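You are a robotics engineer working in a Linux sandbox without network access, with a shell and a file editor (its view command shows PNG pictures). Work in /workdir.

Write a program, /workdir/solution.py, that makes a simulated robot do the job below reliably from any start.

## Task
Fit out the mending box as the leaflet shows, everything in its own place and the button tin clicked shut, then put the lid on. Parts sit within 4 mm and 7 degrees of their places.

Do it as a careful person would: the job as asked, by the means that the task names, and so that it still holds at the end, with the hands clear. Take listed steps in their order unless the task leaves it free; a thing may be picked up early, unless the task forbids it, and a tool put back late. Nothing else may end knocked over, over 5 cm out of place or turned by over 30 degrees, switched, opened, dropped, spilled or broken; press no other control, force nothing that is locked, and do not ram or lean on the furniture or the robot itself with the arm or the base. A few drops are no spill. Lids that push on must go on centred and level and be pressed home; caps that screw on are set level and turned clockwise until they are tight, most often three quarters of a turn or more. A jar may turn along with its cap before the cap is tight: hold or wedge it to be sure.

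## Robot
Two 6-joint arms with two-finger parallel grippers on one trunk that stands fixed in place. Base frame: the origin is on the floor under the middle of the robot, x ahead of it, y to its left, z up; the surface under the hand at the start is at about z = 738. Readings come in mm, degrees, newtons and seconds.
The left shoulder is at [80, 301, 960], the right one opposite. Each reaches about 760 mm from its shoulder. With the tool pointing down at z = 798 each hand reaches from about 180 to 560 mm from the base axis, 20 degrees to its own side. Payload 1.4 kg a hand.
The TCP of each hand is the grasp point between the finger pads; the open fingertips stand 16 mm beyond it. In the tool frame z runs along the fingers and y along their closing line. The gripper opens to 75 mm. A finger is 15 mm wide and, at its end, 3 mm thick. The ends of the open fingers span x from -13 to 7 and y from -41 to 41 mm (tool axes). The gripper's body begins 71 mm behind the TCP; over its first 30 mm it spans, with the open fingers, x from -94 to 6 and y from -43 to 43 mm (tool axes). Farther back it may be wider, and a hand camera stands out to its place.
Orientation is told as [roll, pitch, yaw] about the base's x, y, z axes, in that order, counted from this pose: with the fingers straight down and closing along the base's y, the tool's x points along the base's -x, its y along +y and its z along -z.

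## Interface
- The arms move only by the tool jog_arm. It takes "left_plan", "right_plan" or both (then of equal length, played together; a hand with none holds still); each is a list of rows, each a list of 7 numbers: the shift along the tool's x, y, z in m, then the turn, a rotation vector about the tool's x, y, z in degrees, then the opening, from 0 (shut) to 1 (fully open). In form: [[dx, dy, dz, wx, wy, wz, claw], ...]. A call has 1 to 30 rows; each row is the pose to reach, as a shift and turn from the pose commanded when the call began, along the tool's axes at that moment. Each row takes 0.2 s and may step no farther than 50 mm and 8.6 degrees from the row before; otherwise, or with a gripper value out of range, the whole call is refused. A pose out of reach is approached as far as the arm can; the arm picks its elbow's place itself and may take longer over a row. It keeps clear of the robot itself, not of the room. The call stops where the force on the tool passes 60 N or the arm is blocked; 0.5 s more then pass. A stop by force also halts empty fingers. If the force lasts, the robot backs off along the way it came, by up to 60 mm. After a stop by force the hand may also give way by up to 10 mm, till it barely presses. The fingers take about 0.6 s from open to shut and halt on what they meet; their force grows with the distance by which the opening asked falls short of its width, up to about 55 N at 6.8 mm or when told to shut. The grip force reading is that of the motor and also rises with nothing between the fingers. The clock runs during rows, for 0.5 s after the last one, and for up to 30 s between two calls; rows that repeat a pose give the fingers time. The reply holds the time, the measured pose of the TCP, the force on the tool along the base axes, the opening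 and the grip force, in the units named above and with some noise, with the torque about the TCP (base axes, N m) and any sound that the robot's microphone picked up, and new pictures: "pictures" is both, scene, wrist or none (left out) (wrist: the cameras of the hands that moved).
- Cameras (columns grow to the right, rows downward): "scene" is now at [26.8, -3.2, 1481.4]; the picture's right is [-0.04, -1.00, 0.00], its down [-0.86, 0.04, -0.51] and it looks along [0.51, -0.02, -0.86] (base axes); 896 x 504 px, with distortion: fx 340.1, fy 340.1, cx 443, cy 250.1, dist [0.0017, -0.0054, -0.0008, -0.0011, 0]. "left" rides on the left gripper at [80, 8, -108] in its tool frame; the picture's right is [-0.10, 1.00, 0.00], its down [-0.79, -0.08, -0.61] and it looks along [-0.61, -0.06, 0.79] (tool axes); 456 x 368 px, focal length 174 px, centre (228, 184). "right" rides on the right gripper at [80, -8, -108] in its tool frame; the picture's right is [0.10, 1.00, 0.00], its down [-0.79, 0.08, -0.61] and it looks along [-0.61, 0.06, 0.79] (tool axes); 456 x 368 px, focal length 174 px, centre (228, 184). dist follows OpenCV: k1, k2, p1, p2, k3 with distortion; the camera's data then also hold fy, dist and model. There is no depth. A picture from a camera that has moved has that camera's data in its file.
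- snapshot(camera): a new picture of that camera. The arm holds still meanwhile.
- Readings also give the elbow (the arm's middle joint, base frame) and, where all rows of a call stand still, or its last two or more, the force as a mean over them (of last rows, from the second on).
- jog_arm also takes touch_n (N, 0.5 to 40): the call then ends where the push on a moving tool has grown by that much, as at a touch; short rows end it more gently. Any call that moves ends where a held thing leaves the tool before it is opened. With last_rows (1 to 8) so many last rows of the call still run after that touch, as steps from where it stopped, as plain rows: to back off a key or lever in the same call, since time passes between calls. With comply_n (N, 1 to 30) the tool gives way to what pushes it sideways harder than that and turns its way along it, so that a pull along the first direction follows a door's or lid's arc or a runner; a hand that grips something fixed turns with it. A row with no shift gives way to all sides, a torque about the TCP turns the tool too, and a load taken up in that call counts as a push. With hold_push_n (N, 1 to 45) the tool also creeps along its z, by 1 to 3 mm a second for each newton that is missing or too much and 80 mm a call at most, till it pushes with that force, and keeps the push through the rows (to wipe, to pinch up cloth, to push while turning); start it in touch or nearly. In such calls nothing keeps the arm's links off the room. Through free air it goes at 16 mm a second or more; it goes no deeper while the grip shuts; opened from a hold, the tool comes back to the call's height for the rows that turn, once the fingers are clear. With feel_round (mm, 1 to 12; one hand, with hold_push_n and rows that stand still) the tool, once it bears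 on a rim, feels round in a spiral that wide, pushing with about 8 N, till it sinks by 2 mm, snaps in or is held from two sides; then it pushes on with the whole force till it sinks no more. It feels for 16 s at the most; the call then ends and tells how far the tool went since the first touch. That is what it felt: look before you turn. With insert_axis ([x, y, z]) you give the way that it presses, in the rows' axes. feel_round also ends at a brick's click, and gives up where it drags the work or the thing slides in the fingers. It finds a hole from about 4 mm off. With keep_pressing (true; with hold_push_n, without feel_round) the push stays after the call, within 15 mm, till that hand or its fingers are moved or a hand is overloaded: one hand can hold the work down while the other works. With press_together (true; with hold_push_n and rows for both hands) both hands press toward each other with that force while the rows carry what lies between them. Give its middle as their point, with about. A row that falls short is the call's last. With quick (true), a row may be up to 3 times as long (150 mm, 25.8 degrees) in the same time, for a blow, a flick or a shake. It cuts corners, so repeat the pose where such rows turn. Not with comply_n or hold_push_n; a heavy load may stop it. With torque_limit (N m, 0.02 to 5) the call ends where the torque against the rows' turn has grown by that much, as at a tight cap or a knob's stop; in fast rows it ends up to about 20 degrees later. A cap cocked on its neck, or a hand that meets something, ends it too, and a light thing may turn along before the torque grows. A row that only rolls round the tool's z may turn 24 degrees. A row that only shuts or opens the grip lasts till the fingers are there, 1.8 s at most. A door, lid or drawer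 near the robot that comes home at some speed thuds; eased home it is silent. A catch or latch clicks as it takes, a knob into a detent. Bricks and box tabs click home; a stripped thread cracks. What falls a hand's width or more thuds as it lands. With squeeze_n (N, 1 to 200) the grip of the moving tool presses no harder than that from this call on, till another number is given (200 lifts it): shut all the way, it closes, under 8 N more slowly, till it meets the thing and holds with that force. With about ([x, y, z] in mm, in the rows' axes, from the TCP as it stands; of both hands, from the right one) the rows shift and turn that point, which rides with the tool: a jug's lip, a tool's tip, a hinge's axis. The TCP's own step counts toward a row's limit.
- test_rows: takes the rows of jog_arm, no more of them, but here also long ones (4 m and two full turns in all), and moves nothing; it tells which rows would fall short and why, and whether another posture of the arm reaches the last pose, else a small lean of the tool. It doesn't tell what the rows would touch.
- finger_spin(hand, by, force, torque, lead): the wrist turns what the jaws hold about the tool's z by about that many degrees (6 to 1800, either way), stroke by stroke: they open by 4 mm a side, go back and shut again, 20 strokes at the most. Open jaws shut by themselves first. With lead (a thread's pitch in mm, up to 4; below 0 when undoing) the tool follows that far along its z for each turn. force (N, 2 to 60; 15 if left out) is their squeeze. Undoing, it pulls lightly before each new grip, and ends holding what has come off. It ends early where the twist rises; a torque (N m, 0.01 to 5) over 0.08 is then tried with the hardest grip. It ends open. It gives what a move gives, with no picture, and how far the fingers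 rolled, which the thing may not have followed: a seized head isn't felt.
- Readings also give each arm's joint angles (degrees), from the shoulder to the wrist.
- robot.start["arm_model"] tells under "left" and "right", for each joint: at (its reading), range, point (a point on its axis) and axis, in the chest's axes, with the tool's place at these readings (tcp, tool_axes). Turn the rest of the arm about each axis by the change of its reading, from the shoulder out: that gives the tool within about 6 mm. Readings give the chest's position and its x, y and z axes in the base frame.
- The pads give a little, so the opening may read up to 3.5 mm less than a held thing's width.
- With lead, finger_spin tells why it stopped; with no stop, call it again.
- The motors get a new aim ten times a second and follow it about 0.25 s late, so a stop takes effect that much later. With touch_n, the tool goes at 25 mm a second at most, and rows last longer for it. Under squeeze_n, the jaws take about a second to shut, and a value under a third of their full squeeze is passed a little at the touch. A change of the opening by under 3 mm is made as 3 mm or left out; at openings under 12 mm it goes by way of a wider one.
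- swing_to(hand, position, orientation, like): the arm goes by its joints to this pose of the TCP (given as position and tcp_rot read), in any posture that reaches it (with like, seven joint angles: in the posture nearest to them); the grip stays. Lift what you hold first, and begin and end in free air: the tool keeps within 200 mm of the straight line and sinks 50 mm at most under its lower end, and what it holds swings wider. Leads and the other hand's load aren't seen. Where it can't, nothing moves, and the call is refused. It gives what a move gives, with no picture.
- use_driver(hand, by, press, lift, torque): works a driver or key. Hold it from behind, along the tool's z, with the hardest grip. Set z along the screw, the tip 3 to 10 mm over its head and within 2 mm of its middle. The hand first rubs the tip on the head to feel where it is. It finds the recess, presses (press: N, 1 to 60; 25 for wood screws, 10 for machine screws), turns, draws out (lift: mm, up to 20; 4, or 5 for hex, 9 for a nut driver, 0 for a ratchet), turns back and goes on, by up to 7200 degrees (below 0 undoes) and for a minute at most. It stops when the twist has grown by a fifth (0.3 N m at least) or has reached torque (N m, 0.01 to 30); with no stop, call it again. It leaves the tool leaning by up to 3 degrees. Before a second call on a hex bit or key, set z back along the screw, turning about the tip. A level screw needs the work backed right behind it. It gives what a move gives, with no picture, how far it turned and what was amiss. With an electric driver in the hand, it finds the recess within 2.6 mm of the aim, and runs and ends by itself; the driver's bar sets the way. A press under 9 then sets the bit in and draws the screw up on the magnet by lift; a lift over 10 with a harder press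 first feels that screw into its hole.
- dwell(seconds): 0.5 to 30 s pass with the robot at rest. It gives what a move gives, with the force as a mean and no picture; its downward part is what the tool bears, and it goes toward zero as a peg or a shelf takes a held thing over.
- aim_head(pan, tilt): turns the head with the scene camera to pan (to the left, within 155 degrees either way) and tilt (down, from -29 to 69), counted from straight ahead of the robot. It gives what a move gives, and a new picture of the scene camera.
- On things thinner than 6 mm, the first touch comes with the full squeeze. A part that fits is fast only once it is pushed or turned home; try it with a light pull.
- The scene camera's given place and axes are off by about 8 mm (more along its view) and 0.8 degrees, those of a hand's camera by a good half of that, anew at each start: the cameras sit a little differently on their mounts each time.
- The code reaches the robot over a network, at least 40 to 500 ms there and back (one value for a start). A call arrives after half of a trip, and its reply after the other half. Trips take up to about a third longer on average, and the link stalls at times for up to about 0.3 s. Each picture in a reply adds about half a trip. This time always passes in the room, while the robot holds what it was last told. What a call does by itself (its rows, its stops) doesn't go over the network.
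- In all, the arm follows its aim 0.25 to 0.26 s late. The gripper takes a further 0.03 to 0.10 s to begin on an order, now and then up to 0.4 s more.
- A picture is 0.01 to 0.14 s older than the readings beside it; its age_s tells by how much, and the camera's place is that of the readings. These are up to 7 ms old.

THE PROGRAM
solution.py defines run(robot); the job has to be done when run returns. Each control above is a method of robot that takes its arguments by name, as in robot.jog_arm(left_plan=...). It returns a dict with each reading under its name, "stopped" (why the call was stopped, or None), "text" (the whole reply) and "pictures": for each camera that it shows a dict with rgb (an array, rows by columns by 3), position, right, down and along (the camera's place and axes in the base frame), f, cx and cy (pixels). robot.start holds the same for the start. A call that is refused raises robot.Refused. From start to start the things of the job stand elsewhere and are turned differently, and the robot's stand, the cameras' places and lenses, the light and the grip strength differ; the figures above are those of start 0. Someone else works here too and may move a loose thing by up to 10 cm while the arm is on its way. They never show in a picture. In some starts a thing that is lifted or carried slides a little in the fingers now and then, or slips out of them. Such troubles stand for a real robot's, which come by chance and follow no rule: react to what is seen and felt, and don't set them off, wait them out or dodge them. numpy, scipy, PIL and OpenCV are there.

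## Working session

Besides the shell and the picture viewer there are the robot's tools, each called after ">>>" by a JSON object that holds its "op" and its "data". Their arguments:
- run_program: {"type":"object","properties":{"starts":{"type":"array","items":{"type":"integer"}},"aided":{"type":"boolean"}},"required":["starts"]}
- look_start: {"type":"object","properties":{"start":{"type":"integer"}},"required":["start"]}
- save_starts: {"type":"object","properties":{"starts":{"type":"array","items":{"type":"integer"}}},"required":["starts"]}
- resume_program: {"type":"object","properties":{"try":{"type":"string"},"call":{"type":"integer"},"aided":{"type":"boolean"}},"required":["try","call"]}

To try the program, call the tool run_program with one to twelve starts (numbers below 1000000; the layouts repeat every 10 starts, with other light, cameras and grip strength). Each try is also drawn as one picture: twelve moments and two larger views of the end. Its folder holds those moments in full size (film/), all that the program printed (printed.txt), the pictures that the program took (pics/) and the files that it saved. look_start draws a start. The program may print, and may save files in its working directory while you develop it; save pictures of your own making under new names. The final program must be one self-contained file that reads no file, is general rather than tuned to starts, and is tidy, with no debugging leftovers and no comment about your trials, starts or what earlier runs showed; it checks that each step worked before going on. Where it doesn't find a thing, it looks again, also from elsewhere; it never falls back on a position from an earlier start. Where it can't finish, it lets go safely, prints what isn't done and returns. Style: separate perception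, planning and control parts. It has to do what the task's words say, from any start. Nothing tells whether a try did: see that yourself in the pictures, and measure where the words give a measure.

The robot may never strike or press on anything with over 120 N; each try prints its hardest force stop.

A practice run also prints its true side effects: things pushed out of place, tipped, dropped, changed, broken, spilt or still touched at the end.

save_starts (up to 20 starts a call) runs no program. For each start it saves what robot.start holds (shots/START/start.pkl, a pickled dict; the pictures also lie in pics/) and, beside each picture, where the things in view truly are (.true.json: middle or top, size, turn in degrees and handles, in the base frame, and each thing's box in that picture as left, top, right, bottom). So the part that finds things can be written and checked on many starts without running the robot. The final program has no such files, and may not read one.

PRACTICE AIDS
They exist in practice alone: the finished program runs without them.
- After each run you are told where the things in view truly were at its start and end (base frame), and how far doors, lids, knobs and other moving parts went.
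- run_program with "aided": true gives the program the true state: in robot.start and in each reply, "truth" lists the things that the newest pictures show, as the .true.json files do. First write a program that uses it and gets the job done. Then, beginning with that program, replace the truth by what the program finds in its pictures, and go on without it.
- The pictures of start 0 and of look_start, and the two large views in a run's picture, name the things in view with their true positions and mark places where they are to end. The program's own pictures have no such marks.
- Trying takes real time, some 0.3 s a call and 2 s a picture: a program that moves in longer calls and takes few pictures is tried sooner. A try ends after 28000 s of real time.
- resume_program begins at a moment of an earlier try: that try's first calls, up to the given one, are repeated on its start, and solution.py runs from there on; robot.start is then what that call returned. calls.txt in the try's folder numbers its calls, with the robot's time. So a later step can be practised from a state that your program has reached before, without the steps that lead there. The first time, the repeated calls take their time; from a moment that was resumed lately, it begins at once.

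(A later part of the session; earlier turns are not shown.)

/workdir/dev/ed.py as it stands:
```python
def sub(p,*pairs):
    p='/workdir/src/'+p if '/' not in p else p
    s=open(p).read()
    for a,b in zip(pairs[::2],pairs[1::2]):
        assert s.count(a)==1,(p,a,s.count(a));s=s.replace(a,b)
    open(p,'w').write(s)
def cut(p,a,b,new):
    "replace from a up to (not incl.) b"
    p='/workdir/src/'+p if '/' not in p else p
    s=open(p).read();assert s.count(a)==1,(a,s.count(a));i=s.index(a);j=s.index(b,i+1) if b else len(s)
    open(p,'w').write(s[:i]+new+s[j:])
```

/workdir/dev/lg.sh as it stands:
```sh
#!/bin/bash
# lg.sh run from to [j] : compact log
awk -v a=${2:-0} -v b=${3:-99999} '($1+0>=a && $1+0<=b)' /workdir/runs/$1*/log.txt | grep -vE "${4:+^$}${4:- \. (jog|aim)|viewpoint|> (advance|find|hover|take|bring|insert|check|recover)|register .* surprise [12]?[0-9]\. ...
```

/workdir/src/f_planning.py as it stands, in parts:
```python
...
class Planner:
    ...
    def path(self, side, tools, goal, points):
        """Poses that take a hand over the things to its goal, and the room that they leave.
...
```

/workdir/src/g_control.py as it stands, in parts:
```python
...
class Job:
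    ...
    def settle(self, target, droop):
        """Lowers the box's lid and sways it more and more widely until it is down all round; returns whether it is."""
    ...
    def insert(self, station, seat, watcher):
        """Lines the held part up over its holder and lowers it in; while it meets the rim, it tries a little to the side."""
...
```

```bash
cd /workdir && ls && wc -l src/*.py && grep -n "def settle" -A48 src/g_control.py
```

```text
crop.py
dev
pics
runs
shots
solution.py
src
start0
v
   343 src/a_geometry.py
   344 src/b_models.py
   201 src/c_vision.py
   232 src/c_vision2.py
   163 src/d_calibration.py
   606 src/e_world.py
   332 src/f_planning.py
   709 src/g_control.py
  2930 total
495:    def settle(self, target, droop):
496-        """Lowers the box's lid and sways it more and more widely until it is down all round; returns whether it is."""
497-        arms, side, part = self.arms, self.arms.load.side, self.arms.load.part
498-        short = arms.lower(side, moved(self.aim(target, -4), *-droop * (1, 1, 0))) - 4
499-        for sway in (2, 3, 4):
500-            arms.shimmy(side, self.aim(target, short - 3), sway)
501-            short = arms.lower(side, self.aim(target, -4)) - 4
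502-            if length((part.centre - part.at(target).centre)[:2]) > 13 or short > 2 * part.mouth:
503-                return False
504-            if short < 1.3:
505-                return True
506-        return short < 2.5
507-
508-    def sink(self, target, mouth):
509-        """Lowers the held part to a target and works it past what it meets; returns whether it is in.
510-
511-        A round part that is well within its holder is left to slide the rest of the way, unless that has failed before.
512-        """
513-        arms, side, part = self.arms, self.arms.load.side, self.arms.load.part
514-        slack, short = 7 if part.clicks else 2, arms.lower(side, self.aim(target, -4)) - 4
515-        for force in (2.5, 5, 10):
516-            if short > slack and (force < 5 or short < mouth - 5 and part.reach > TINY):
517-                arms.shimmy(side, self.aim(target, short - 3))
518-                short = arms.lower(side, self.aim(target, -4), force) - 4
519-            if length((part.centre - part.at(target).centre)[:2]) > 4.5 + part.reach / 20:
520-                return False
521-            if part.turns == ROUND and part.failures < 2 and short < mouth / 3:
522-                return True
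523-        return short < slack + 1.5
524-
525-    def insert(self, station, seat, watcher):
526-        """Lines the held part up over its holder and lowers it in; while it meets the rim, it tries a little to the side."""
527-        world, arms, side, part = self.world, self.arms, self.arms.load.side, self.arms.load.part
528-        droop = arms.droop(side) if part.reach > LARGE else np.zeros((2, 3))
529-        for attempt, offset in enumerate(TAPS):
530-            if attempt == 3:
531-                watcher = self.watcher_for(station, watcher) or watcher
532-            for _ in range(3):
533-                arms.slide(side, moved(self.aim(world.box.T @ seat, station.mouth + HOVER), *-droop))
534-                if self.sight_load(watcher) < 2:
535-                    break
536-            target = moved(world.box.T @ seat, offset * (1 + (part.reach > LARGE)))
537-            if part.paint == "ply":
538-                self.dip(target, station.mouth, (-1) ** attempt)
539-                entered = self.sight_load(watcher) < 5 and self.sink(target, station.mouth)
540-            else:
541-                entered = self.settle(target, droop) if part.reach > LARGE else self.sink(target, station.mouth)
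542-            if entered:
543-                return
```

```bash
cd /workdir && cat dev/verify.py && cat dev/build.py && ls runs | tail -30 && df -h /workdir | tail -1
```

```text
"verify.py RUN: last true places of all parts in the box's frame against their seats"
exec(open('/workdir/dev/rp.py').read())
D.log=open('/dev/null','w')
for d in sorted(glob.glob(f'/workdir/runs/{sys.argv[1]}_*')):
    run=os.path.basename(d)
    if not os.path.exists(d+'/rec.pkl'): continue
    R=records(run);job=ckpt(run,10**6);w=job.world;last={};box=None
    for n in sorted(R):
        T={}
        for t in R[n][2].get('truth') or []: T.setdefault(t['name'],[]).append(t)
        box=T.get('mending box',[box])[0]
        for k in T: last[k]=(n,T[k],box)
    out=[]
    for p in w.parts:
        n,L,b=last[{'tin lid':'button tin lid'}.get(p.name,_tn(p.name))]
        B=pose((*b['centre'][:2],b['foot_top_z'][0]),UP*b['yaw']);
        e=min((carry(inverse(B),np.array(t['centre']))-p.at(p.seat).centre for t in L),key=length)
        t=L[0];hz=np.diff(t['foot_top_z'])[0]-np.ptp(p.at(p.seat).outward(p.corners)[:,2])
        if length(e[:2])>2.2 or abs(e[2])>1.8 or abs(hz)>2 or len(sys.argv)>2: out.append(f'{p.name} {e.round(1)} dh {hz:.1f}'+(f" turn {(t['yaw']-b['yaw']+45)%90-45:.0f}" if p.turns!=ROUND else ''))
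    print(run,'; '.join(out))
"build.py final | build.py [stop=NAME] [resume=runs/x/ckN.pkl]"
import sys,glob,os
s=''.join(open(f).read() for f in sorted(glob.glob('/workdir/src/[a-z]_*.py')))
a=dict(x.split('=',1) for x in sys.argv[1:] if '=' in x)
if 'final' not in sys.argv:
    s=s.replace('import copy\n',"import os;os.environ['OMP_NUM_THREADS']=os.environ['OPENBLAS_NUM_THREADS']='1';import copy\n",1)
    s+=f"\nMAXT={a.get('maxt',5000)};MAXBAD={a.get('bad',4)};STOP_AT={a.get('stop')!r};RESUME={a.get('resume') and os.path.abspath(a['resume'])!r}\n"+open('/workdir/dev/wrap.py').read().replace("exec(open('/workdir/dev/hooks.py').read())",open('/workdir/dev/hooks.py').read())
    if 'extra' in a: s+='\n'+open(a['extra']).read()
compile(s,'solution.py','exec');open('/workdir/solution.py','w').write(s);print(len(s.split('\n')),'lines')
048_start49
049_start14
049_start4
050_start114
050_start124
050_start144
050_start154
051_start34
051_start37
051_start45
051_start49
051_start50
051_start51
051_start52
051_start53
051_start56
051_start58
052_start149
052_start49
052_start51
053_start60
053_start61
053_start62
053_start63
053_start64
053_start65
053_start66
053_start67
053_start68
053_start69
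/dev/vda        252G   14G   68G  17% /
```

```bash
cd /workdir && cat src/g_control.py | head -400
```

```text
# ======================================================================================
# Control
# ======================================================================================

HOVER = 7.0
SWAYS = np.vstack([np.tile(1.8 * ring(7), (3, 1)), 0 * UP])
TAPS = np.vstack([np.zeros((2, 3)), 1.6 * ring(3), -2.6 * ring(3)])


class Mishap(Exception):
    """A step has not gone as planned."""


class Load:
    """A part in a hand.

    grip is the tool's pose in the part's frame, width the opening that it takes, and sag how far its weight may pull it down.
    """

    def __init__(self, side, part, grip, width):
        self.side, self.part, self.grip, self.width = side, part, grip, width
        self.sag, self.seen = 35.0 * (part.reach > LARGE), True


class Arms:
    """Moves the hands to true poses and takes their pictures."""

    def __init__(self, robot, world, planner):
        self.robot, self.world, self.planner, self.reply = robot, world, planner, robot.start
        self.commanded = {side: tool_read(robot.start, side) for side in SIDES}
        self.opening = dict.fromkeys(SIDES, FULL_OPENING)
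        self.load, self.clicked = None, False

    def tool(self, side):
        return self.world.calibration.true_tool(side, tool_read(self.reply, side))

    def tools(self):
        return {side: self.tool(side) for side in SIDES}

    def width(self, side):
        return self.reply[side + "_grip_width"]

    def jog(self, plans, **options):
        """Plays rows through the readings given for each hand; returns whether the call ended early."""
        for side, readings in plans.items():
            steps = [difference(inverse(self.commanded[side]) @ T, np.eye(4)) for T in readings]
            options[side + "_plan"] = [np.r_[step[:3] / 1000, step[3:], self.opening[side] / FULL_OPENING].tolist() for step in steps]
        self.reply = self.robot.jog_arm(**options)
        self.clicked |= any(sound in self.reply["text"] for sound in ("click", "snap"))
        ended = bool(self.reply["stopped"]) or "out of reach" in self.reply["text"] or "hold_push_n" in options
        if "left the tool" in self.reply["text"]:
            self.reply = self.robot.dwell(seconds=1.5)
        for side, readings in plans.items():
            read = tool_read(self.reply, side)
            for T in (readings[:1] if ended else readings) + [read]:
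                self.world.calibration.travelled(side, T)
            self.commanded[side] = read if ended else readings[-1]
        self.mind_load()
        return ended

    def mind_load(self):
        load = self.load
        if load:
            load.part.T = self.tool(load.side) @ inverse(load.grip)
            if self.width(load.side) < 0.4 * load.width:
                load.part.forget()
                self.load = None
                raise Mishap("it slipped out of the fingers")

    def follow(self, side, tools, step=30.0, **options):
        """Moves through true poses in rows of at most so many mm; returns whether it was stopped."""
        ahead = [reachable(side, self.world.calibration.reading_for(side, tool)) for tool in tools]
        while ahead:
            readings = []
            for last, T in zip([self.commanded[side]] + ahead, ahead):
                rows = int(np.ceil((np.linalg.norm(difference(T, last).reshape(2, 3), axis=1) / (step, 6.5)).max()))
                readings += [between(last, T, (k + 1) / rows) for k in range(rows)]
            if readings and self.jog({side: readings[:24]}, **options):
                return True
            ahead = readings[24:]
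        return False

    def slide(self, side, tool, step=12.0, **options):
        return self.follow(side, [tool], step, **options)

    def shortfall(self, side, tool):
        """By how many mm and degrees a true pose lies beyond what the arm can do."""
        reading = self.world.calibration.reading_for(side, tool)
        return length(difference(reachable(side, reading), reading))

    def lag(self, side):
        """How far a hand stands above where it is told to be."""
        return self.reply[side + "_position"][2] - self.commanded[side][2, 3]

    def lower(self, side, tool, force=2.5):
        """Moves down to a pose in short steps, until the hand bears on something; returns how far above the pose it has ended."""
        free, short = self.lag(side), self.tool(side)[2, 3] - tool[2, 3]
        height = short - free
        for _ in range(int(abs(short) / 4) + 6):
            height -= min(short, 5)
            self.slide(side, raised(tool, height))
            pressed, short = self.lag(side) - free, self.tool(side)[2, 3] - tool[2, 3]
            if pressed > (1 if self.reply[side + "_contact_force"][2] > force else force + 7):
                self.slide(side, raised(tool, height + pressed - 1))
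                break
            if short < 1 or self.reply["stopped"]:
                break
        return short

    def shimmy(self, side, tool, size=1.0):
        """Moves slowly to a near pose, swaying in small circles on the way."""
        start, goal = self.commanded[side], self.world.calibration.reading_for(side, tool)
        self.jog({side: [reachable(side, moved(between(start, goal, (k + 1) / len(SWAYS)), size * sway)) for k, sway in enumerate(SWAYS)]})

    def droop(self, side):
        """The shift and turn by which a load pulls a hand off its command; swaying first undoes the joints' friction."""
        self.jog({side: [reachable(side, moved(self.commanded[side], sway)) for sway in SWAYS]})
        return difference(tool_read(self.reply, side), self.commanded[side]).reshape(2, 3)

    def points(self, side):
        """Points on a hand and on what it holds, also as that may sag, in the tool's frame."""
        load, points = self.load, hand_points(round(max(self.width(side), self.opening[side])))
        if load and load.side == side:
            held = load.part.at(inverse(load.grip))
            points = np.vstack([points, *(held.outward(held.corners - drop * UP) for drop in {0, load.sag})])
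        return points

    def strain(self):
        """What the loaded hand bears, in N; a level torque that its load does not explain counts as a weight 50 mm off."""
        side, part = self.load.side, self.load.part
        force, torque = self.reply[side + "_contact_force"], np.array(self.reply[side + "_torque"])
        own = np.cross(part.centre - self.tool(side)[:3, 3], force) / 1000
        return 20 * min(length(torque[:2]), length((torque - own)[:2])) - force[2]

    def snagged(self):
        """Whether the hand bears more than its load accounts for. With a heavy load, only half of the weight counts."""
        if self.load.sag:
            return self.strain() + self.reply[self.load.side + "_contact_force"][2] / 2 > 8
        return self.strain() > 5.5

    def wait(self, seconds):
        self.reply = self.robot.dwell(seconds=seconds)
        self.mind_load()

    def raise_load(self, height):
        """Raises the held part round the platform's edge. If its holder comes along, it is put back and worked loose, or else let go."""
        side, part, start = self.load.side, self.load.part, self.tool(self.load.side)
        way = [off_platform(raised(start, rise), self.points(side), 8) for rise in np.linspace(0, height, int(height / 9) + 2)[1:]]
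        for sway in (1, 2, 3, None):
            self.follow(side, way[:7])
            if not self.snagged():
                return self.follow(side, way[7:])
            self.slide(side, start, 6.0)
            if sway:
                self.shimmy(side, way[:3][-1], sway)
        self.let_go()
        raise Mishap("it is stuck")

    def lift_load(self):
        """Raises the held part above all things."""
        self.raise_load(max(self.world.table + CEILING + self.load.sag - self.load.part.foot, 10) + 4)

    def lift_hand(self, side):
        """Raises an empty hand above all parts, with its fingers as they are."""
        self.slide(side, self.planner.aloft(self.tool(side), self.points(side)), 8.0)

    def let_go(self):
        """Opens the fingers a little and lifts them clear."""
        load, self.load = self.load, None
        self.set_fingers(load.side, load.width + 0.7 * PLAY)
        self.slide(load.side, raised(self.tool(load.side), 55), 8.0)

    def travel(self, side, goal):
        """Goes over the things to a pose, after taking the other arm out of the way if need be."""
        points = self.points(side)
        poses, room = self.planner.path(side, self.tools(), goal, points)
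        for azimuth in (0, 60):
            if room <= 18 and not (self.load and self.load.side != side):
                self.draw_in(other(side), azimuth)
                poses, room = self.planner.path(side, self.tools(), goal, points)
        if room < 0:
            raise Mishap("there is no clear way for the hand")
        if self.follow(side, poses[1:]):
            raise Mishap("the arm met something on its way")

    def draw_in(self, side, azimuth):
        """Takes a hand high and near its shoulder, and at least so many degrees round to its own side."""
        joints, outward = joints_for(side, self.tool(side)), OUTWARD[side]
        for goal in drawn_in(side, joints[0], joints[5]), drawn_in(side, outward * max(outward * joints[0], azimuth), joints[5] / 2):
            self.follow(side, self.planner.path(side, self.tools(), goal, self.points(side))[0][1:], 45.0)

    def set_fingers(self, side, opening, squeeze=200):
        self.opening[side] = min(opening, FULL_OPENING)
        self.jog({side: [self.commanded[side]]}, squeeze_n=squeeze)

    def look(self, *sides):
        """Views of the hands' cameras, taken at one moment; the pause also shows where the hands come to rest."""
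        self.jog({side: [self.commanded[side]] for side in sides}, pictures="wrist")
        for side in sides:
            self.commanded[side] = between(self.commanded[side], tool_read(self.reply, side), 0.4)
        return [self.world.view(self.reply, side) for side in sides]

    def overview(self):
        """Views of the whole table from the head, with the arms out of the way."""
        for side in SIDES:
            self.draw_in(side, 88)
        return [self.world.view(self.robot.aim_head(pan=pan, tilt=56), "scene") for pan in (30, -15)]


class Job:
    """Puts the parts in, step by step, and sees to it that each has got to its place."""

    TRIES = 10

    def __init__(self, robot):
        self.world = World(robot.start)
        self.planner = Planner(self.world)
        self.arms = Arms(robot, self.world, self.planner)
        self.misfits = 0

    # ---- looking

    def look(self, *sides):
        """Views of the hands' cameras, set right by the box where they show it."""
        world, load, views = self.world, self.arms.load, self.arms.look(*sides)
        for view in views:
            if world.overlooks_box(view):
                self.misfits = 0 if world.take_bearing(view) or world.glazed() and not load else self.misfits + 1
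        if self.misfits >= 3:
            self.misfits = 0
            if not (load and load.sag):
                world.find_box_again(self.arms.overview())
            raise Mishap("the box was not where it had been")
        return [world.place_camera(view) for view in views]

    def go_to_see(self, body, sides=SIDES, eyes=(), margin=18.0, busy=()):
        """Takes the better placed of some hands to where it sees a body; returns that hand, or None."""
        tools = self.arms.tools()
        _, tool, side = min(((*self.planner.viewpoint(side, tools, body, eyes, margin, busy), side) for side in sides), key=lambda o: o[0])
        if tool is None:
            return None
        self.arms.opening[side] = FULL_OPENING
        self.arms.travel(side, tool)
        return side

    def view_of(self, body, views=(), sides=SIDES):
        """A list with one more view of a body, unless no hand can get to see it."""
        side = self.go_to_see(body, sides, [view.eye for view in views])
        return [*views, *(self.look(side) if side else ())]

    def get_bearings(self):
        """Finds the box, learns the errors of arms and cameras from views of it, and then finds all else."""
        world, overview = self.world, self.arms.overview()
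        if not world.find_box(overview):
            raise Mishap("the box was not found")
        world.balance_colours(overview)
        world.survey(overview)
        for side in SIDES[::-1]:
            views = []
            while len(views) < 7 and self.go_to_see(world.box, [side], [view.eye for view in views], 45 if len(views) < 3 else 20):
                views += self.arms.look(side)
                if len(views) == 3:
                    world.calibration.mount_camera(side, views)
                for view in views if len(views) >= 3 else ():
                    view.registered or world.register(view, 7, 100)
            if sum(view.registered for view in views) < 3:
                raise Mishap(f"the {side} hand's camera does not make out the box")
            world.balance_colours([world.place_camera(view) for view in views])
        world.calibration.fix_frame()
        world.survey(overview)
        self.search_overview(overview)

    def search_overview(self, overview):
        for view in overview:
            self.world.search_for(self.world.unsure(), [view])

    def study(self, part):
        """Looks at a loose part from as many sides as it takes to know its pose; returns the views."""
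        world, views = self.world, []
        for count in range(4):
            views = self.view_of(part, views, [nearer_side(part)])
            if not views or part.reach < TINY and count < 2:
                continue
            if part.reach < TINY:
                world.scrutinise(part, views)
                break
            found = world.review(part, world.steady(part, views))
            if part.T is None or part.parked:
                break
            plain = part.certainty > SURE and abs(part.T[2, 2]) > 0.99
            if found and (abs(world.notch_side(part, views)) > 0.6 if part.notch else count >= min(int(part.failures) + (not plain), 2)):
                break
        return views

    def examine(self, part):
        """Looks closely at a loose part and its neighbours; returns the views, or none if the part is not there."""
        world, views = self.world, self.study(part)
        if not views or part.T is None:
            return []
        world.review_tray(views)
        place = part.centre
        for neighbour in world.known(part):
            if neighbour.T is not None and not neighbour.seated and length(neighbour.centre - place) < part.reach + neighbour.reach + 45:
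                world.review(neighbour, views)
        for count in range(len(views)):
            doubted = [neighbour for neighbour in world.unsure() if neighbour is not part and neighbour.reach < LARGE]
            world.search_for(doubted, views[:count + 1], round_about([place], part.reach + 90))
        if part.T is None:
            return []
        if part.notch and not part.parked and world.notch_side(part, views) < 0:
            part.T = part.T @ spin(180)
        return views

    def search(self, part, place):
        """Looks for the missing parts with a hand over a place, or with the head if there is no place."""
        world = self.world
        if place is None:
            return self.search_overview(self.arms.overview())
        for view in self.view_of(part.at(part.standing(np.eye(4), (*place[:2], world.ground(place, part))))):
            world.search_for(world.unsure(), [view])

    def find(self, part):
        """Views that show a part where it now is. The longer it has to be searched for, the less is asked of a match."""
        places = [part.last_seen] * (part.last_seen is not None) + [None, *self.world.lookouts(), None]
        credit, part.examined, self.world.calibration.stray = 0.0, [], {}
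        part.parked &= not part.letdowns
        for count in range(len(places) + 1):
            if part.T is not None:
                guess, views = part.centre, self.examine(part)
                part.examined.append(part.centre if views else guess)
                doubts = sum(length(part.examined[-1] - letdown) < 20 for letdown in part.letdowns)
                if views and part.certainty * 0.75 ** doubts > credit:
                    credit, match = part.certainty * 0.75 ** doubts, (part.T, part.certainty, views)
            if credit > np.interp(count, (0, 1, 6, 14), (0.8, 1, 1, 0)) * SURE / (1 + (part.reach > LARGE)) or count == len(places):
                break
            part.forget()
            self.search(part, places[count])
        part.examined = []
        if not credit:
            raise Mishap("it was not found")
        part.T, part.certainty, views = match
        self.planner.stretch_for(part)
        return views

    # ---- handling

    def confirm(self, part, side, views):
        """Fits a part anew with the view of the hand that is to take it. If that has let it down before, the fingers will tell."""
        before, views = part.T, self.world.steady(part, views + self.look(side))
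        if self.world.in_view(part, views[-1]) > 0.3:
            self.world.review(part, views)
        if part.T is None and len(part.letdowns) < 2:
            raise Mishap("it is no longer where it was")
        part.T = before if part.T is None else part.T

    def hover(self, part, aside, views):
        """Plans a grip and takes a hand over it, again if the view from there shows that the plan does not hold."""
        arms, planner = self.arms, self.planner
        for _ in range(3):
            cost, side, tool, width, stations = planner.pick(part, aside)
            if not np.isfinite(cost):
                raise Mishap("no hand can get it to its place")
            planned, risk = part.T, planner.risk(part, tool, width)
            arms.set_fingers(side, planner.opening_for(part, side, tool, width))
            part.misgrips.append(tool)
            arms.travel(side, raised(tool, max(45, part.top + 40 - tool[2, 3])))
            part.misgrips.pop()
            self.confirm(part, side, views[-2:])
            tool = part.likest(part.T, planned) @ inverse(planned) @ tool
            shift, turn = part.gap(part.T, planned)
            if shift < 8 and turn < 20 and planner.risk(part, tool, width) < 1.5 * risk + 3 and arms.shortfall(side, tool) < 3:
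                return side, tool, width, stations
            planner.stretch_for(part)
        raise Mishap("it keeps moving")

    def straddle(self, part, side, grip, width, views):
        """Lowers the open fingers round a part, anew if they come down beside it; returns the pose in which to close them."""
        arms, tool = self.arms, part.T @ grip
        height = arms.tool(side)[2, 3] - tool[2, 3] - 14
        leeway = max(14 - min(length(point - grip[:3, 3]) for point, _, _ in part.pinches), 6)
        for _ in range(3):
            arms.slide(side, raised(tool, height))
            short = arms.lower(side, tool, 3)
            between_fingers = inverse(arms.tool(side)) @ part.T
            self.confirm(part, side, views[-1:])
            planned = arms.tool(side) @ between_fingers
            part.T, (shift, turn) = part.likest(part.T, planned), part.gap(part.T, planned)
            if short <= leeway and shift < 8 and turn < 20:
                return raised(part.T @ grip, (short + 1) * (short > 2))
            arms.slide(side, raised(arms.tool(side), height - short))
            tool = part.T @ grip
            if not 3 < shift < 30 or turn > 20 or self.planner.risk(part, tool, width) > 4 * REGRIP:
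                break
        raise Mishap("the fingers did not get round it")

    def grasp(self, part, side, tool, planned, width):
        """Lowers the hand to a pose and closes the fingers on a part; where they meet the foot of a handle, a little higher."""
        arms = self.arms
```

```bash
cd /workdir && sed -n 400,709p src/g_control.py
```

```text
        arms = self.arms
        for rise in (0, 5)[:1 + (part.reach > LARGE)]:
            arms.lower(side, raised(tool, rise), 3)
            arms.set_fingers(side, 0, part.squeeze)
            if max(width - 4.5, 0.4) < arms.width(side) < width + 3:
                grip = inverse(part.T) @ arms.tool(side)
                arms.load = Load(side, part, moved(grip, grip[:3, 1] * ((planned - grip)[:3, 3] @ grip[:3, 1])), arms.width(side))
                return
            arms.set_fingers(side, arms.width(side) + PLAY + width * (arms.width(side) < width))
        raise Mishap("the fingers did not close on it as they should")

    def shed_tray(self, planned, width):
        """If the held lid is jammed in a tray, holds it a little way up until the tray's weight has drawn that off it.

        The lid gives in the fingers too, so now and then it is set down and gripped anew.
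        """
        arms, side, part = self.arms, self.arms.load.side, self.arms.load.part
        place, eased = part.T, 0
        arms.slide(side, self.aim(place, 26), 8.0)
        if not arms.snagged():
            return
        limit = arms.strain() / 2
        while eased < 2 and part.patience > 0:
            arms.slide(side, self.aim(place, 26 + 8 * eased), 8.0)
            arms.wait(25)
            eased, part.patience = (eased + 1) * (arms.strain() < limit), part.patience - 25
            self.sight_load(None)
            if length((arms.load.grip - planned)[:3, 3]) > 6:
                arms.lower(side, self.aim(place, -5))
                arms.load = None
                arms.set_fingers(side, width + PLAY)
                self.grasp(part, side, part.T @ planned, planned, width)

    def take(self, part, side, tool, width, views):
        """Picks a part up with a planned grip, which is aimed anew once the fingers are round it."""
        planned = inverse(part.T) @ tool
        part.misgrips.append(tool)
        self.grasp(part, side, self.straddle(part, side, planned, width, views), planned, width)
        part.origins, part.letdowns, part.misgrips = part.origins + [part.T], [], []
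        part.seated = part.parked = self.arms.clicked = False
        if part.reach > LARGE and not self.world.over_box(part):
            self.shed_tray(planned, width)
        self.arms.lift_load()

    def sight_load(self, watcher):
        """Finds how the held part sits in the fingers; returns by how many mm that differs from what was thought."""
        load = self.arms.load
        views = self.look(*filter(None, (watcher, load.side)))
        self.arms.mind_load()
        body = self.world.in_hand(load.part, self.arms.tool(load.side), views) or load.part
        load.seen, (shift, turn) = body is not load.part, load.part.gap(body.T, load.part.T)
        load.part.T, load.grip = body.T, inverse(body.T) @ self.arms.tool(load.side)
        return shift + np.radians(turn) * body.reach

    def watcher_for(self, station, *others):
        """Takes the free hand to where it sees the mouth of a holder differently from the carrying hand and others."""
        arms, load = self.arms, self.arms.load
        eyes = [carry(arms.tool(side), self.world.calibration.mounts[side][:3, 3]) for side in (load.side, *filter(None, others))]
        busy = [arms.tool(load.side), self.aim(station.T, station.mouth + HOVER), self.aim(station.T, station.mouth / 2)]
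        return self.go_to_see(load.part.at(raised(station.T, station.mouth + HOVER)), [other(load.side)], eyes, busy=busy)

    def bring(self, stations):
        """Carries the held part over the best of some stations; returns that one and the hand that watches."""
        arms, load, watcher = self.arms, self.arms.load, None
        for _ in range(3):
            cost, station, tool = self.planner.put(load.part, load.side, load.grip, load.width, stations)
            if cost > 6 * REGRIP and len(stations) == 1:
                stations = stations + self.planner.stopovers(load.part, stations[0])
                cost, station, tool = self.planner.put(load.part, load.side, load.grip, load.width, stations)
            if tool is None:
                raise Mishap("it cannot be put down as it is held")
            arms.travel(load.side, raised(tool, max(self.world.table + CEILING - load.part.at(station.T).foot, station.mouth + 15) + load.sag))
            watcher = self.watcher_for(station) if station.mouth else None
            if self.sight_load(watcher) < 8:
                break
        return station, watcher

    def aim(self, target, height):
        """The pose of the tool that has the held part so high over a target."""
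        load = self.arms.load
        tool = raised(load.part.likest(target, load.part.T), height) @ load.grip
        if self.arms.shortfall(load.side, tool) > 4:
            raise Mishap("it has shifted in the fingers by more than the arm can make up for")
        return tool

    def dip(self, target, mouth, end):
        """Starts a divider into its slots: one end goes in first and finds the wall, which lines up the other."""
        load, along = self.arms.load, end * target[:3, 0]
        tilt = np.cross(UP, along) * np.degrees(5 / load.part.reach)
        self.arms.slide(load.side, self.aim(moved(target, -2.5 * along, tilt), mouth + HOVER))
        self.arms.shimmy(load.side, self.aim(moved(target, -2.5 * along, tilt), mouth - 1))
        self.arms.slide(load.side, self.aim(moved(target, 2 * along, tilt), mouth - 2))
        self.arms.shimmy(load.side, self.aim(moved(target, 2 * along, tilt / 2), mouth - 8))
        self.arms.slide(load.side, self.aim(target, mouth - 12))

    def settle(self, target, droop):
        """Lowers the box's lid and sways it more and more widely until it is down all round; returns whether it is."""
        arms, side, part = self.arms, self.arms.load.side, self.arms.load.part
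        short = arms.lower(side, moved(self.aim(target, -4), *-droop * (1, 1, 0))) - 4
        for sway in (2, 3, 4):
            arms.shimmy(side, self.aim(target, short - 3), sway)
            short = arms.lower(side, self.aim(target, -4)) - 4
            if length((part.centre - part.at(target).centre)[:2]) > 13 or short > 2 * part.mouth:
                return False
            if short < 1.3:
                return True
        return short < 2.5

    def sink(self, target, mouth):
        """Lowers the held part to a target and works it past what it meets; returns whether it is in.

        A round part that is well within its holder is left to slide the rest of the way, unless that has failed before.
        """
        arms, side, part = self.arms, self.arms.load.side, self.arms.load.part
        slack, short = 7 if part.clicks else 2, arms.lower(side, self.aim(target, -4)) - 4
        for force in (2.5, 5, 10):
            if short > slack and (force < 5 or short < mouth - 5 and part.reach > TINY):
                arms.shimmy(side, self.aim(target, short - 3))
                short = arms.lower(side, self.aim(target, -4), force) - 4
            if length((part.centre - part.at(target).centre)[:2]) > 4.5 + part.reach / 20:
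                return False
            if part.turns == ROUND and part.failures < 2 and short < mouth / 3:
                return True
        return short < slack + 1.5

    def insert(self, station, seat, watcher):
        """Lines the held part up over its holder and lowers it in; while it meets the rim, it tries a little to the side."""
        world, arms, side, part = self.world, self.arms, self.arms.load.side, self.arms.load.part
        droop = arms.droop(side) if part.reach > LARGE else np.zeros((2, 3))
        for attempt, offset in enumerate(TAPS):
            if attempt == 3:
                watcher = self.watcher_for(station, watcher) or watcher
            for _ in range(3):
                arms.slide(side, moved(self.aim(world.box.T @ seat, station.mouth + HOVER), *-droop))
                if self.sight_load(watcher) < 2:
                    break
            target = moved(world.box.T @ seat, offset * (1 + (part.reach > LARGE)))
            if part.paint == "ply":
                self.dip(target, station.mouth, (-1) ** attempt)
                entered = self.sight_load(watcher) < 5 and self.sink(target, station.mouth)
            else:
                entered = self.settle(target, droop) if part.reach > LARGE else self.sink(target, station.mouth)
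            if entered:
                return
            world.calibration.box_may_have_moved(0.5)
            rim = part.at(world.box.T @ seat).foot + station.mouth
            arms.raise_load(max(rim - part.foot, 0) + HOVER + part.reach / 6)
            self.sight_load(watcher)
            if not arms.load.seen:
                break
        raise Mishap("it does not go into its holder")

    def set_down(self, target):
        self.arms.slide(self.arms.load.side, self.aim(target, 12))
        self.arms.lower(self.arms.load.side, self.aim(target, -15))
        self.arms.let_go()

    def press_home(self, part):
        """Presses on the middle of a lid, harder and harder until it clicks."""
        arms = self.arms
        side, tool = self.planner.press(part)
        if tool is None:
            raise Mishap("no hand can press on it")
        arms.opening[side] = 0
        arms.travel(side, raised(tool, 15))
        for force in (30, 45):
            if not arms.clicked:
                arms.lower(side, raised(tool, -8))
                arms.jog({side: [arms.commanded[side]] * 15}, hold_push_n=force, insert_axis=(-tool[2, :3]).tolist())
                arms.jog({side: [arms.commanded[side]] * 10}, hold_push_n=1, insert_axis=(-tool[2, :3]).tolist())
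                arms.slide(side, raised(tool, 5))
        arms.slide(side, raised(tool, 50))
        if part.clicks and not arms.clicked:
            raise Mishap("it did not click")

    def check(self, part, views=()):
        """Whether a part is seen in its place; it is looked at from more sides before it counts as out of it."""
        for _ in range(3):
            if views and self.world.check_seat(part, views[-2:]):
                return True
            views = self.view_of(part.at(self.world.seat(part)), views)
        return bool(views) and self.world.check_seat(part, views[-2:])

    def secure(self, part, *sides):
        """Presses a lid home, and makes sure that a part that has been put in sits in its place."""
        if part.lid:
            self.press_home(part)
        if not self.check(part, self.look(*sides) if sides else ()):
            raise Mishap("it does not sit in its place")

    def move(self, part, views, aside):
        """Takes a part up once and puts it aside, or into its seat or, failing that, where it is better placed for it."""
        part.letdowns.append(part.centre)
        side, tool, width, stations = self.hover(part, aside, views)
        self.take(part, side, tool, width, views)
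        station, watcher = self.bring(stations)
        if not station.mouth:
            self.set_down(station.T)
            return
        seat = inverse(self.world.box.T) @ station.T if station.onward else part.seat
        self.insert(station, seat, watcher)
        self.arms.let_go()
        self.world.calibration.box_may_have_moved(0.3)
        if station.onward:
            part.T, part.certainty, part.parked = self.world.box.T @ seat, 1.0, True
        else:
            self.secure(part, *filter(None, (watcher, side)))

    def advance(self, part):
        """Moves a part, or one that is in its way. A lid that lies askew on the box comes off first, so that the box can be seen."""
        world, last = self.world, part is self.world.parts[-1]
        if last and not world.glazed() and not self.inspect():
            raise Mishap("the box is not ready for it")
        views = self.find(part)
        if world.at_seat(part) and not part.lid:
            part.seated = True
        elif world.at_seat(part) and (self.arms.clicked or not part.clicks):
            self.secure(part)
        elif culprit := world.intruder(part) or self.planner.hindrance(part):
            self.move(culprit, self.find(culprit), not twins(part, culprit))
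        else:
            self.move(part, views, last and world.glazed())

    def recover(self):
        """Puts down what is held, on a free spot or else where it came from or on whatever is under it, and lifts the hands."""
        arms = self.arms
        for _ in range(2):
                if arms.load:
                    arms.lift_load()
                    self.set_down(self.bring(self.planner.dumps(arms.load.part))[0].T)
            if load := arms.load:
                arms.travel(load.side, reachable(load.side, raised(load.part.origins[-1] @ load.grip, CEILING)))
            if load := arms.load:
                arms.lower(load.side, raised(arms.tool(load.side), self.world.table - load.part.foot))
                arms.let_go()
        for side in SIDES:
                arms.lift_hand(side)

    # ---- the job as a whole

    def prepare(self):
        """Gets its bearings, from the beginning again if that fails; returns whether it has them."""
        for _ in range(3):
            try:
                self.get_bearings()
                return True
            except Exception as trouble:
                reason = str(trouble)
                self.world.start_afresh(self.arms.robot.start)
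        print(f"Not done: nothing is put into the mending box ({reason}).")
        return False

    def attempt(self, part):
        """Goes on with a part until it is in or something goes wrong; each move counts as a small failure."""
        try:
            while not part.seated and part.failures < self.TRIES:
                part.failures += 0.25
                self.advance(part)
        except Exception as trouble:
            part.failures, part.trouble = part.failures + 0.75, str(trouble)
            self.recover()

    def urgency(self, part):
        """Within a step, parts that are easy to get at come first, and of those the ones with the longest way."""
        if part.T is None:
            return int(part.failures), True, 0.0
        return int(part.failures), self.planner.difficulty(part) > 3 * REGRIP, -length(self.world.seat(part)[:3, 3] - part.centre)

    def next_part(self):
        """The part to go on with, if any; a lid waits until all before it is in."""
        complete = True
        for step in self.world.steps:
            pending = [part for part in step if not part.seated and part.failures < self.TRIES and (complete or not part.lid)]
            if pending:
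                return min(pending, key=self.urgency)
            complete &= all(part.seated for part in step)
        return None

    def inspect(self):
        """Whether all parts are still seen in their places, before the box is closed."""
        views = []
        for _ in range(5):
            if sum(view.registered for view in views[-2:]) < 2:
                views = self.view_of(self.world.box, views)
        return all([self.check(part, views) for part in self.world.parts[:-1] if part.paint != "tin"])

    def fit_out(self):
        while part := self.next_part():
            self.attempt(part)

    def finish(self):
        """Takes the hands clear, and tells what is not done."""
        self.recover()
        for side in SIDES:
                self.arms.draw_in(side, 30)
        for part in self.world.parts:
            if not part.seated:
                print(f"Not done: the {part.name} is not in its place ({part.trouble}).")


def run(robot):
    job = Job(robot)
    if job.prepare():
        job.fit_out()
    job.finish()
```

```bash
cd /workdir && cp -r src /tmp/src_bak13 && python - <<'E'
import sys
sys.path.insert(0,'/workdir/dev')
from ed import *
f='/workdir/src/g_control.py'
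s=open(f).read()
s=s.replace('''    def settle(self, target, droop):
        """Lowers the box's lid and sways it more and more widely until it is down all round; returns whether it is."""''','''    def settle(self, target, droop, slack):
        """Lowers the box's lid and sways it more and more widely until it is down all round; returns whether it is, within some slack."""''')
s=s.replace("        return short < 2.5\n\n    def sink","        return short < 1.3 + slack\n\n    def sink")
s=s.replace("self.settle(target, droop) if","self.settle(target, droop, 0.25 * attempt) if")
open(f,'w').write(s)
E
X="path|register|search_for|viewpoint" W=170 dev/lg.sh 053_start64 632 652 j | cut -c1-200 | head -80
```

```text
632  jog l 1 [372.6, 254.1, 824.7] F [0.3, -0.1, 0.2] w 17.2 
633  jog l 1 [372.8, 254.0, 820.2] F [-0.8, 0.1, -0.5] w 17.2 
634  jog l 1 [372.9, 254.0, 815.4] F [-0.6, 0.5, 2.7] w 17.2 
635  jog l 1 [372.8, 254.0, 815.5] F [-0.7, -0.9, 2.2] w 17.2 
635 lower 3.5
635 sink True [-0.6 0.2 -0.4]
636  jog l 1 {'squeeze_n': 200} [372.3, 255.0, 815.0] F [0.8, -1.0, -0.3] w 25.3 
637  jog l 7 [372.4, 256.3, 869.5] F [-0.8, -0.9, -0.5] w 25.3 
638  jog lr 1 {'pictures': 'wrist'} [363.0, 57.1, 969.8] F [1.8, 0.7, -0.2] w 75.0 
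638 > check
638 seen_through 0.10 agr 0.65
638 check_seat silver thimble True off [-1 0.5 0.9 -0 1.2 0] [370.6 255.8 800.7] tilt 1 cert 0.54 terr [-1.4 -1.2 -0.3]
638 ATTEMPT gold thimble 0 real 2027 cpu 289
638 > advance
638 > find
639  jog l 8 [256.4, 367.0, 862.5] F [1.3, 0.2, -0.4] w 75.0 
640  jog l 1 {'pictures': 'wrist'} [256.2, 366.7, 862.4] F [0.8, -0.2, 0.3] w 75.0 
641  jog l 24 [243.1, 397.3, 867.6] F [0.7, -0.3, 0.0] w 75.0 
642  jog l 6 [258.3, 404.6, 870.9] F [0.9, 1.1, -0.1] w 75.0 
643  jog l 1 {'pictures': 'wrist'} [258.2, 404.5, 870.8] F [0.8, 0.2, -0.8] w 75.0 
644  jog l 24 [255.3, 363.7, 879.7] F [0.4, 0.6, 0.0] w 75.0 
645  jog l 12 [251.6, 350.4, 880.0] F [0.7, 1.1, 0.4] w 75.0 left hand out of reach, approached as far as the arm can: row 6 (row 6: the arm would meet the robot's body; 
645 MISHAP find the arm met something on its way
645 > recover
646  jog l 1 [252.4, 349.8, 879.8] F [-1.3, -0.2, -0.1] w 75.0 
647  jog r 1 [363.0, 57.1, 969.8] F [1.3, 0.2, 0.0] w 75.0 
647 ATTEMPT gold thimble 1.0 real 2046 cpu 291
647 > advance
647 > find
648  jog l 11 [279.5, 410.0, 853.1] F [-1.0, -0.2, 0.5] w 75.0 
649  jog l 1 {'pictures': 'wrist'} [279.4, 410.0, 853.1] F [0.1, 0.4, -0.4] w 75.0 
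650  jog l 18 [232.7, 327.6, 883.1] F [0.2, -0.4, -0.5] w 75.0 
651  jog l 1 {'pictures': 'wrist'} [232.6, 327.5, 883.1] F [0.0, 0.1, 0.3] w 75.0 
652  jog l 11 [271.9, 384.1, 879.8] F [-1.0, -0.3, 0.4] w 75.0 
```

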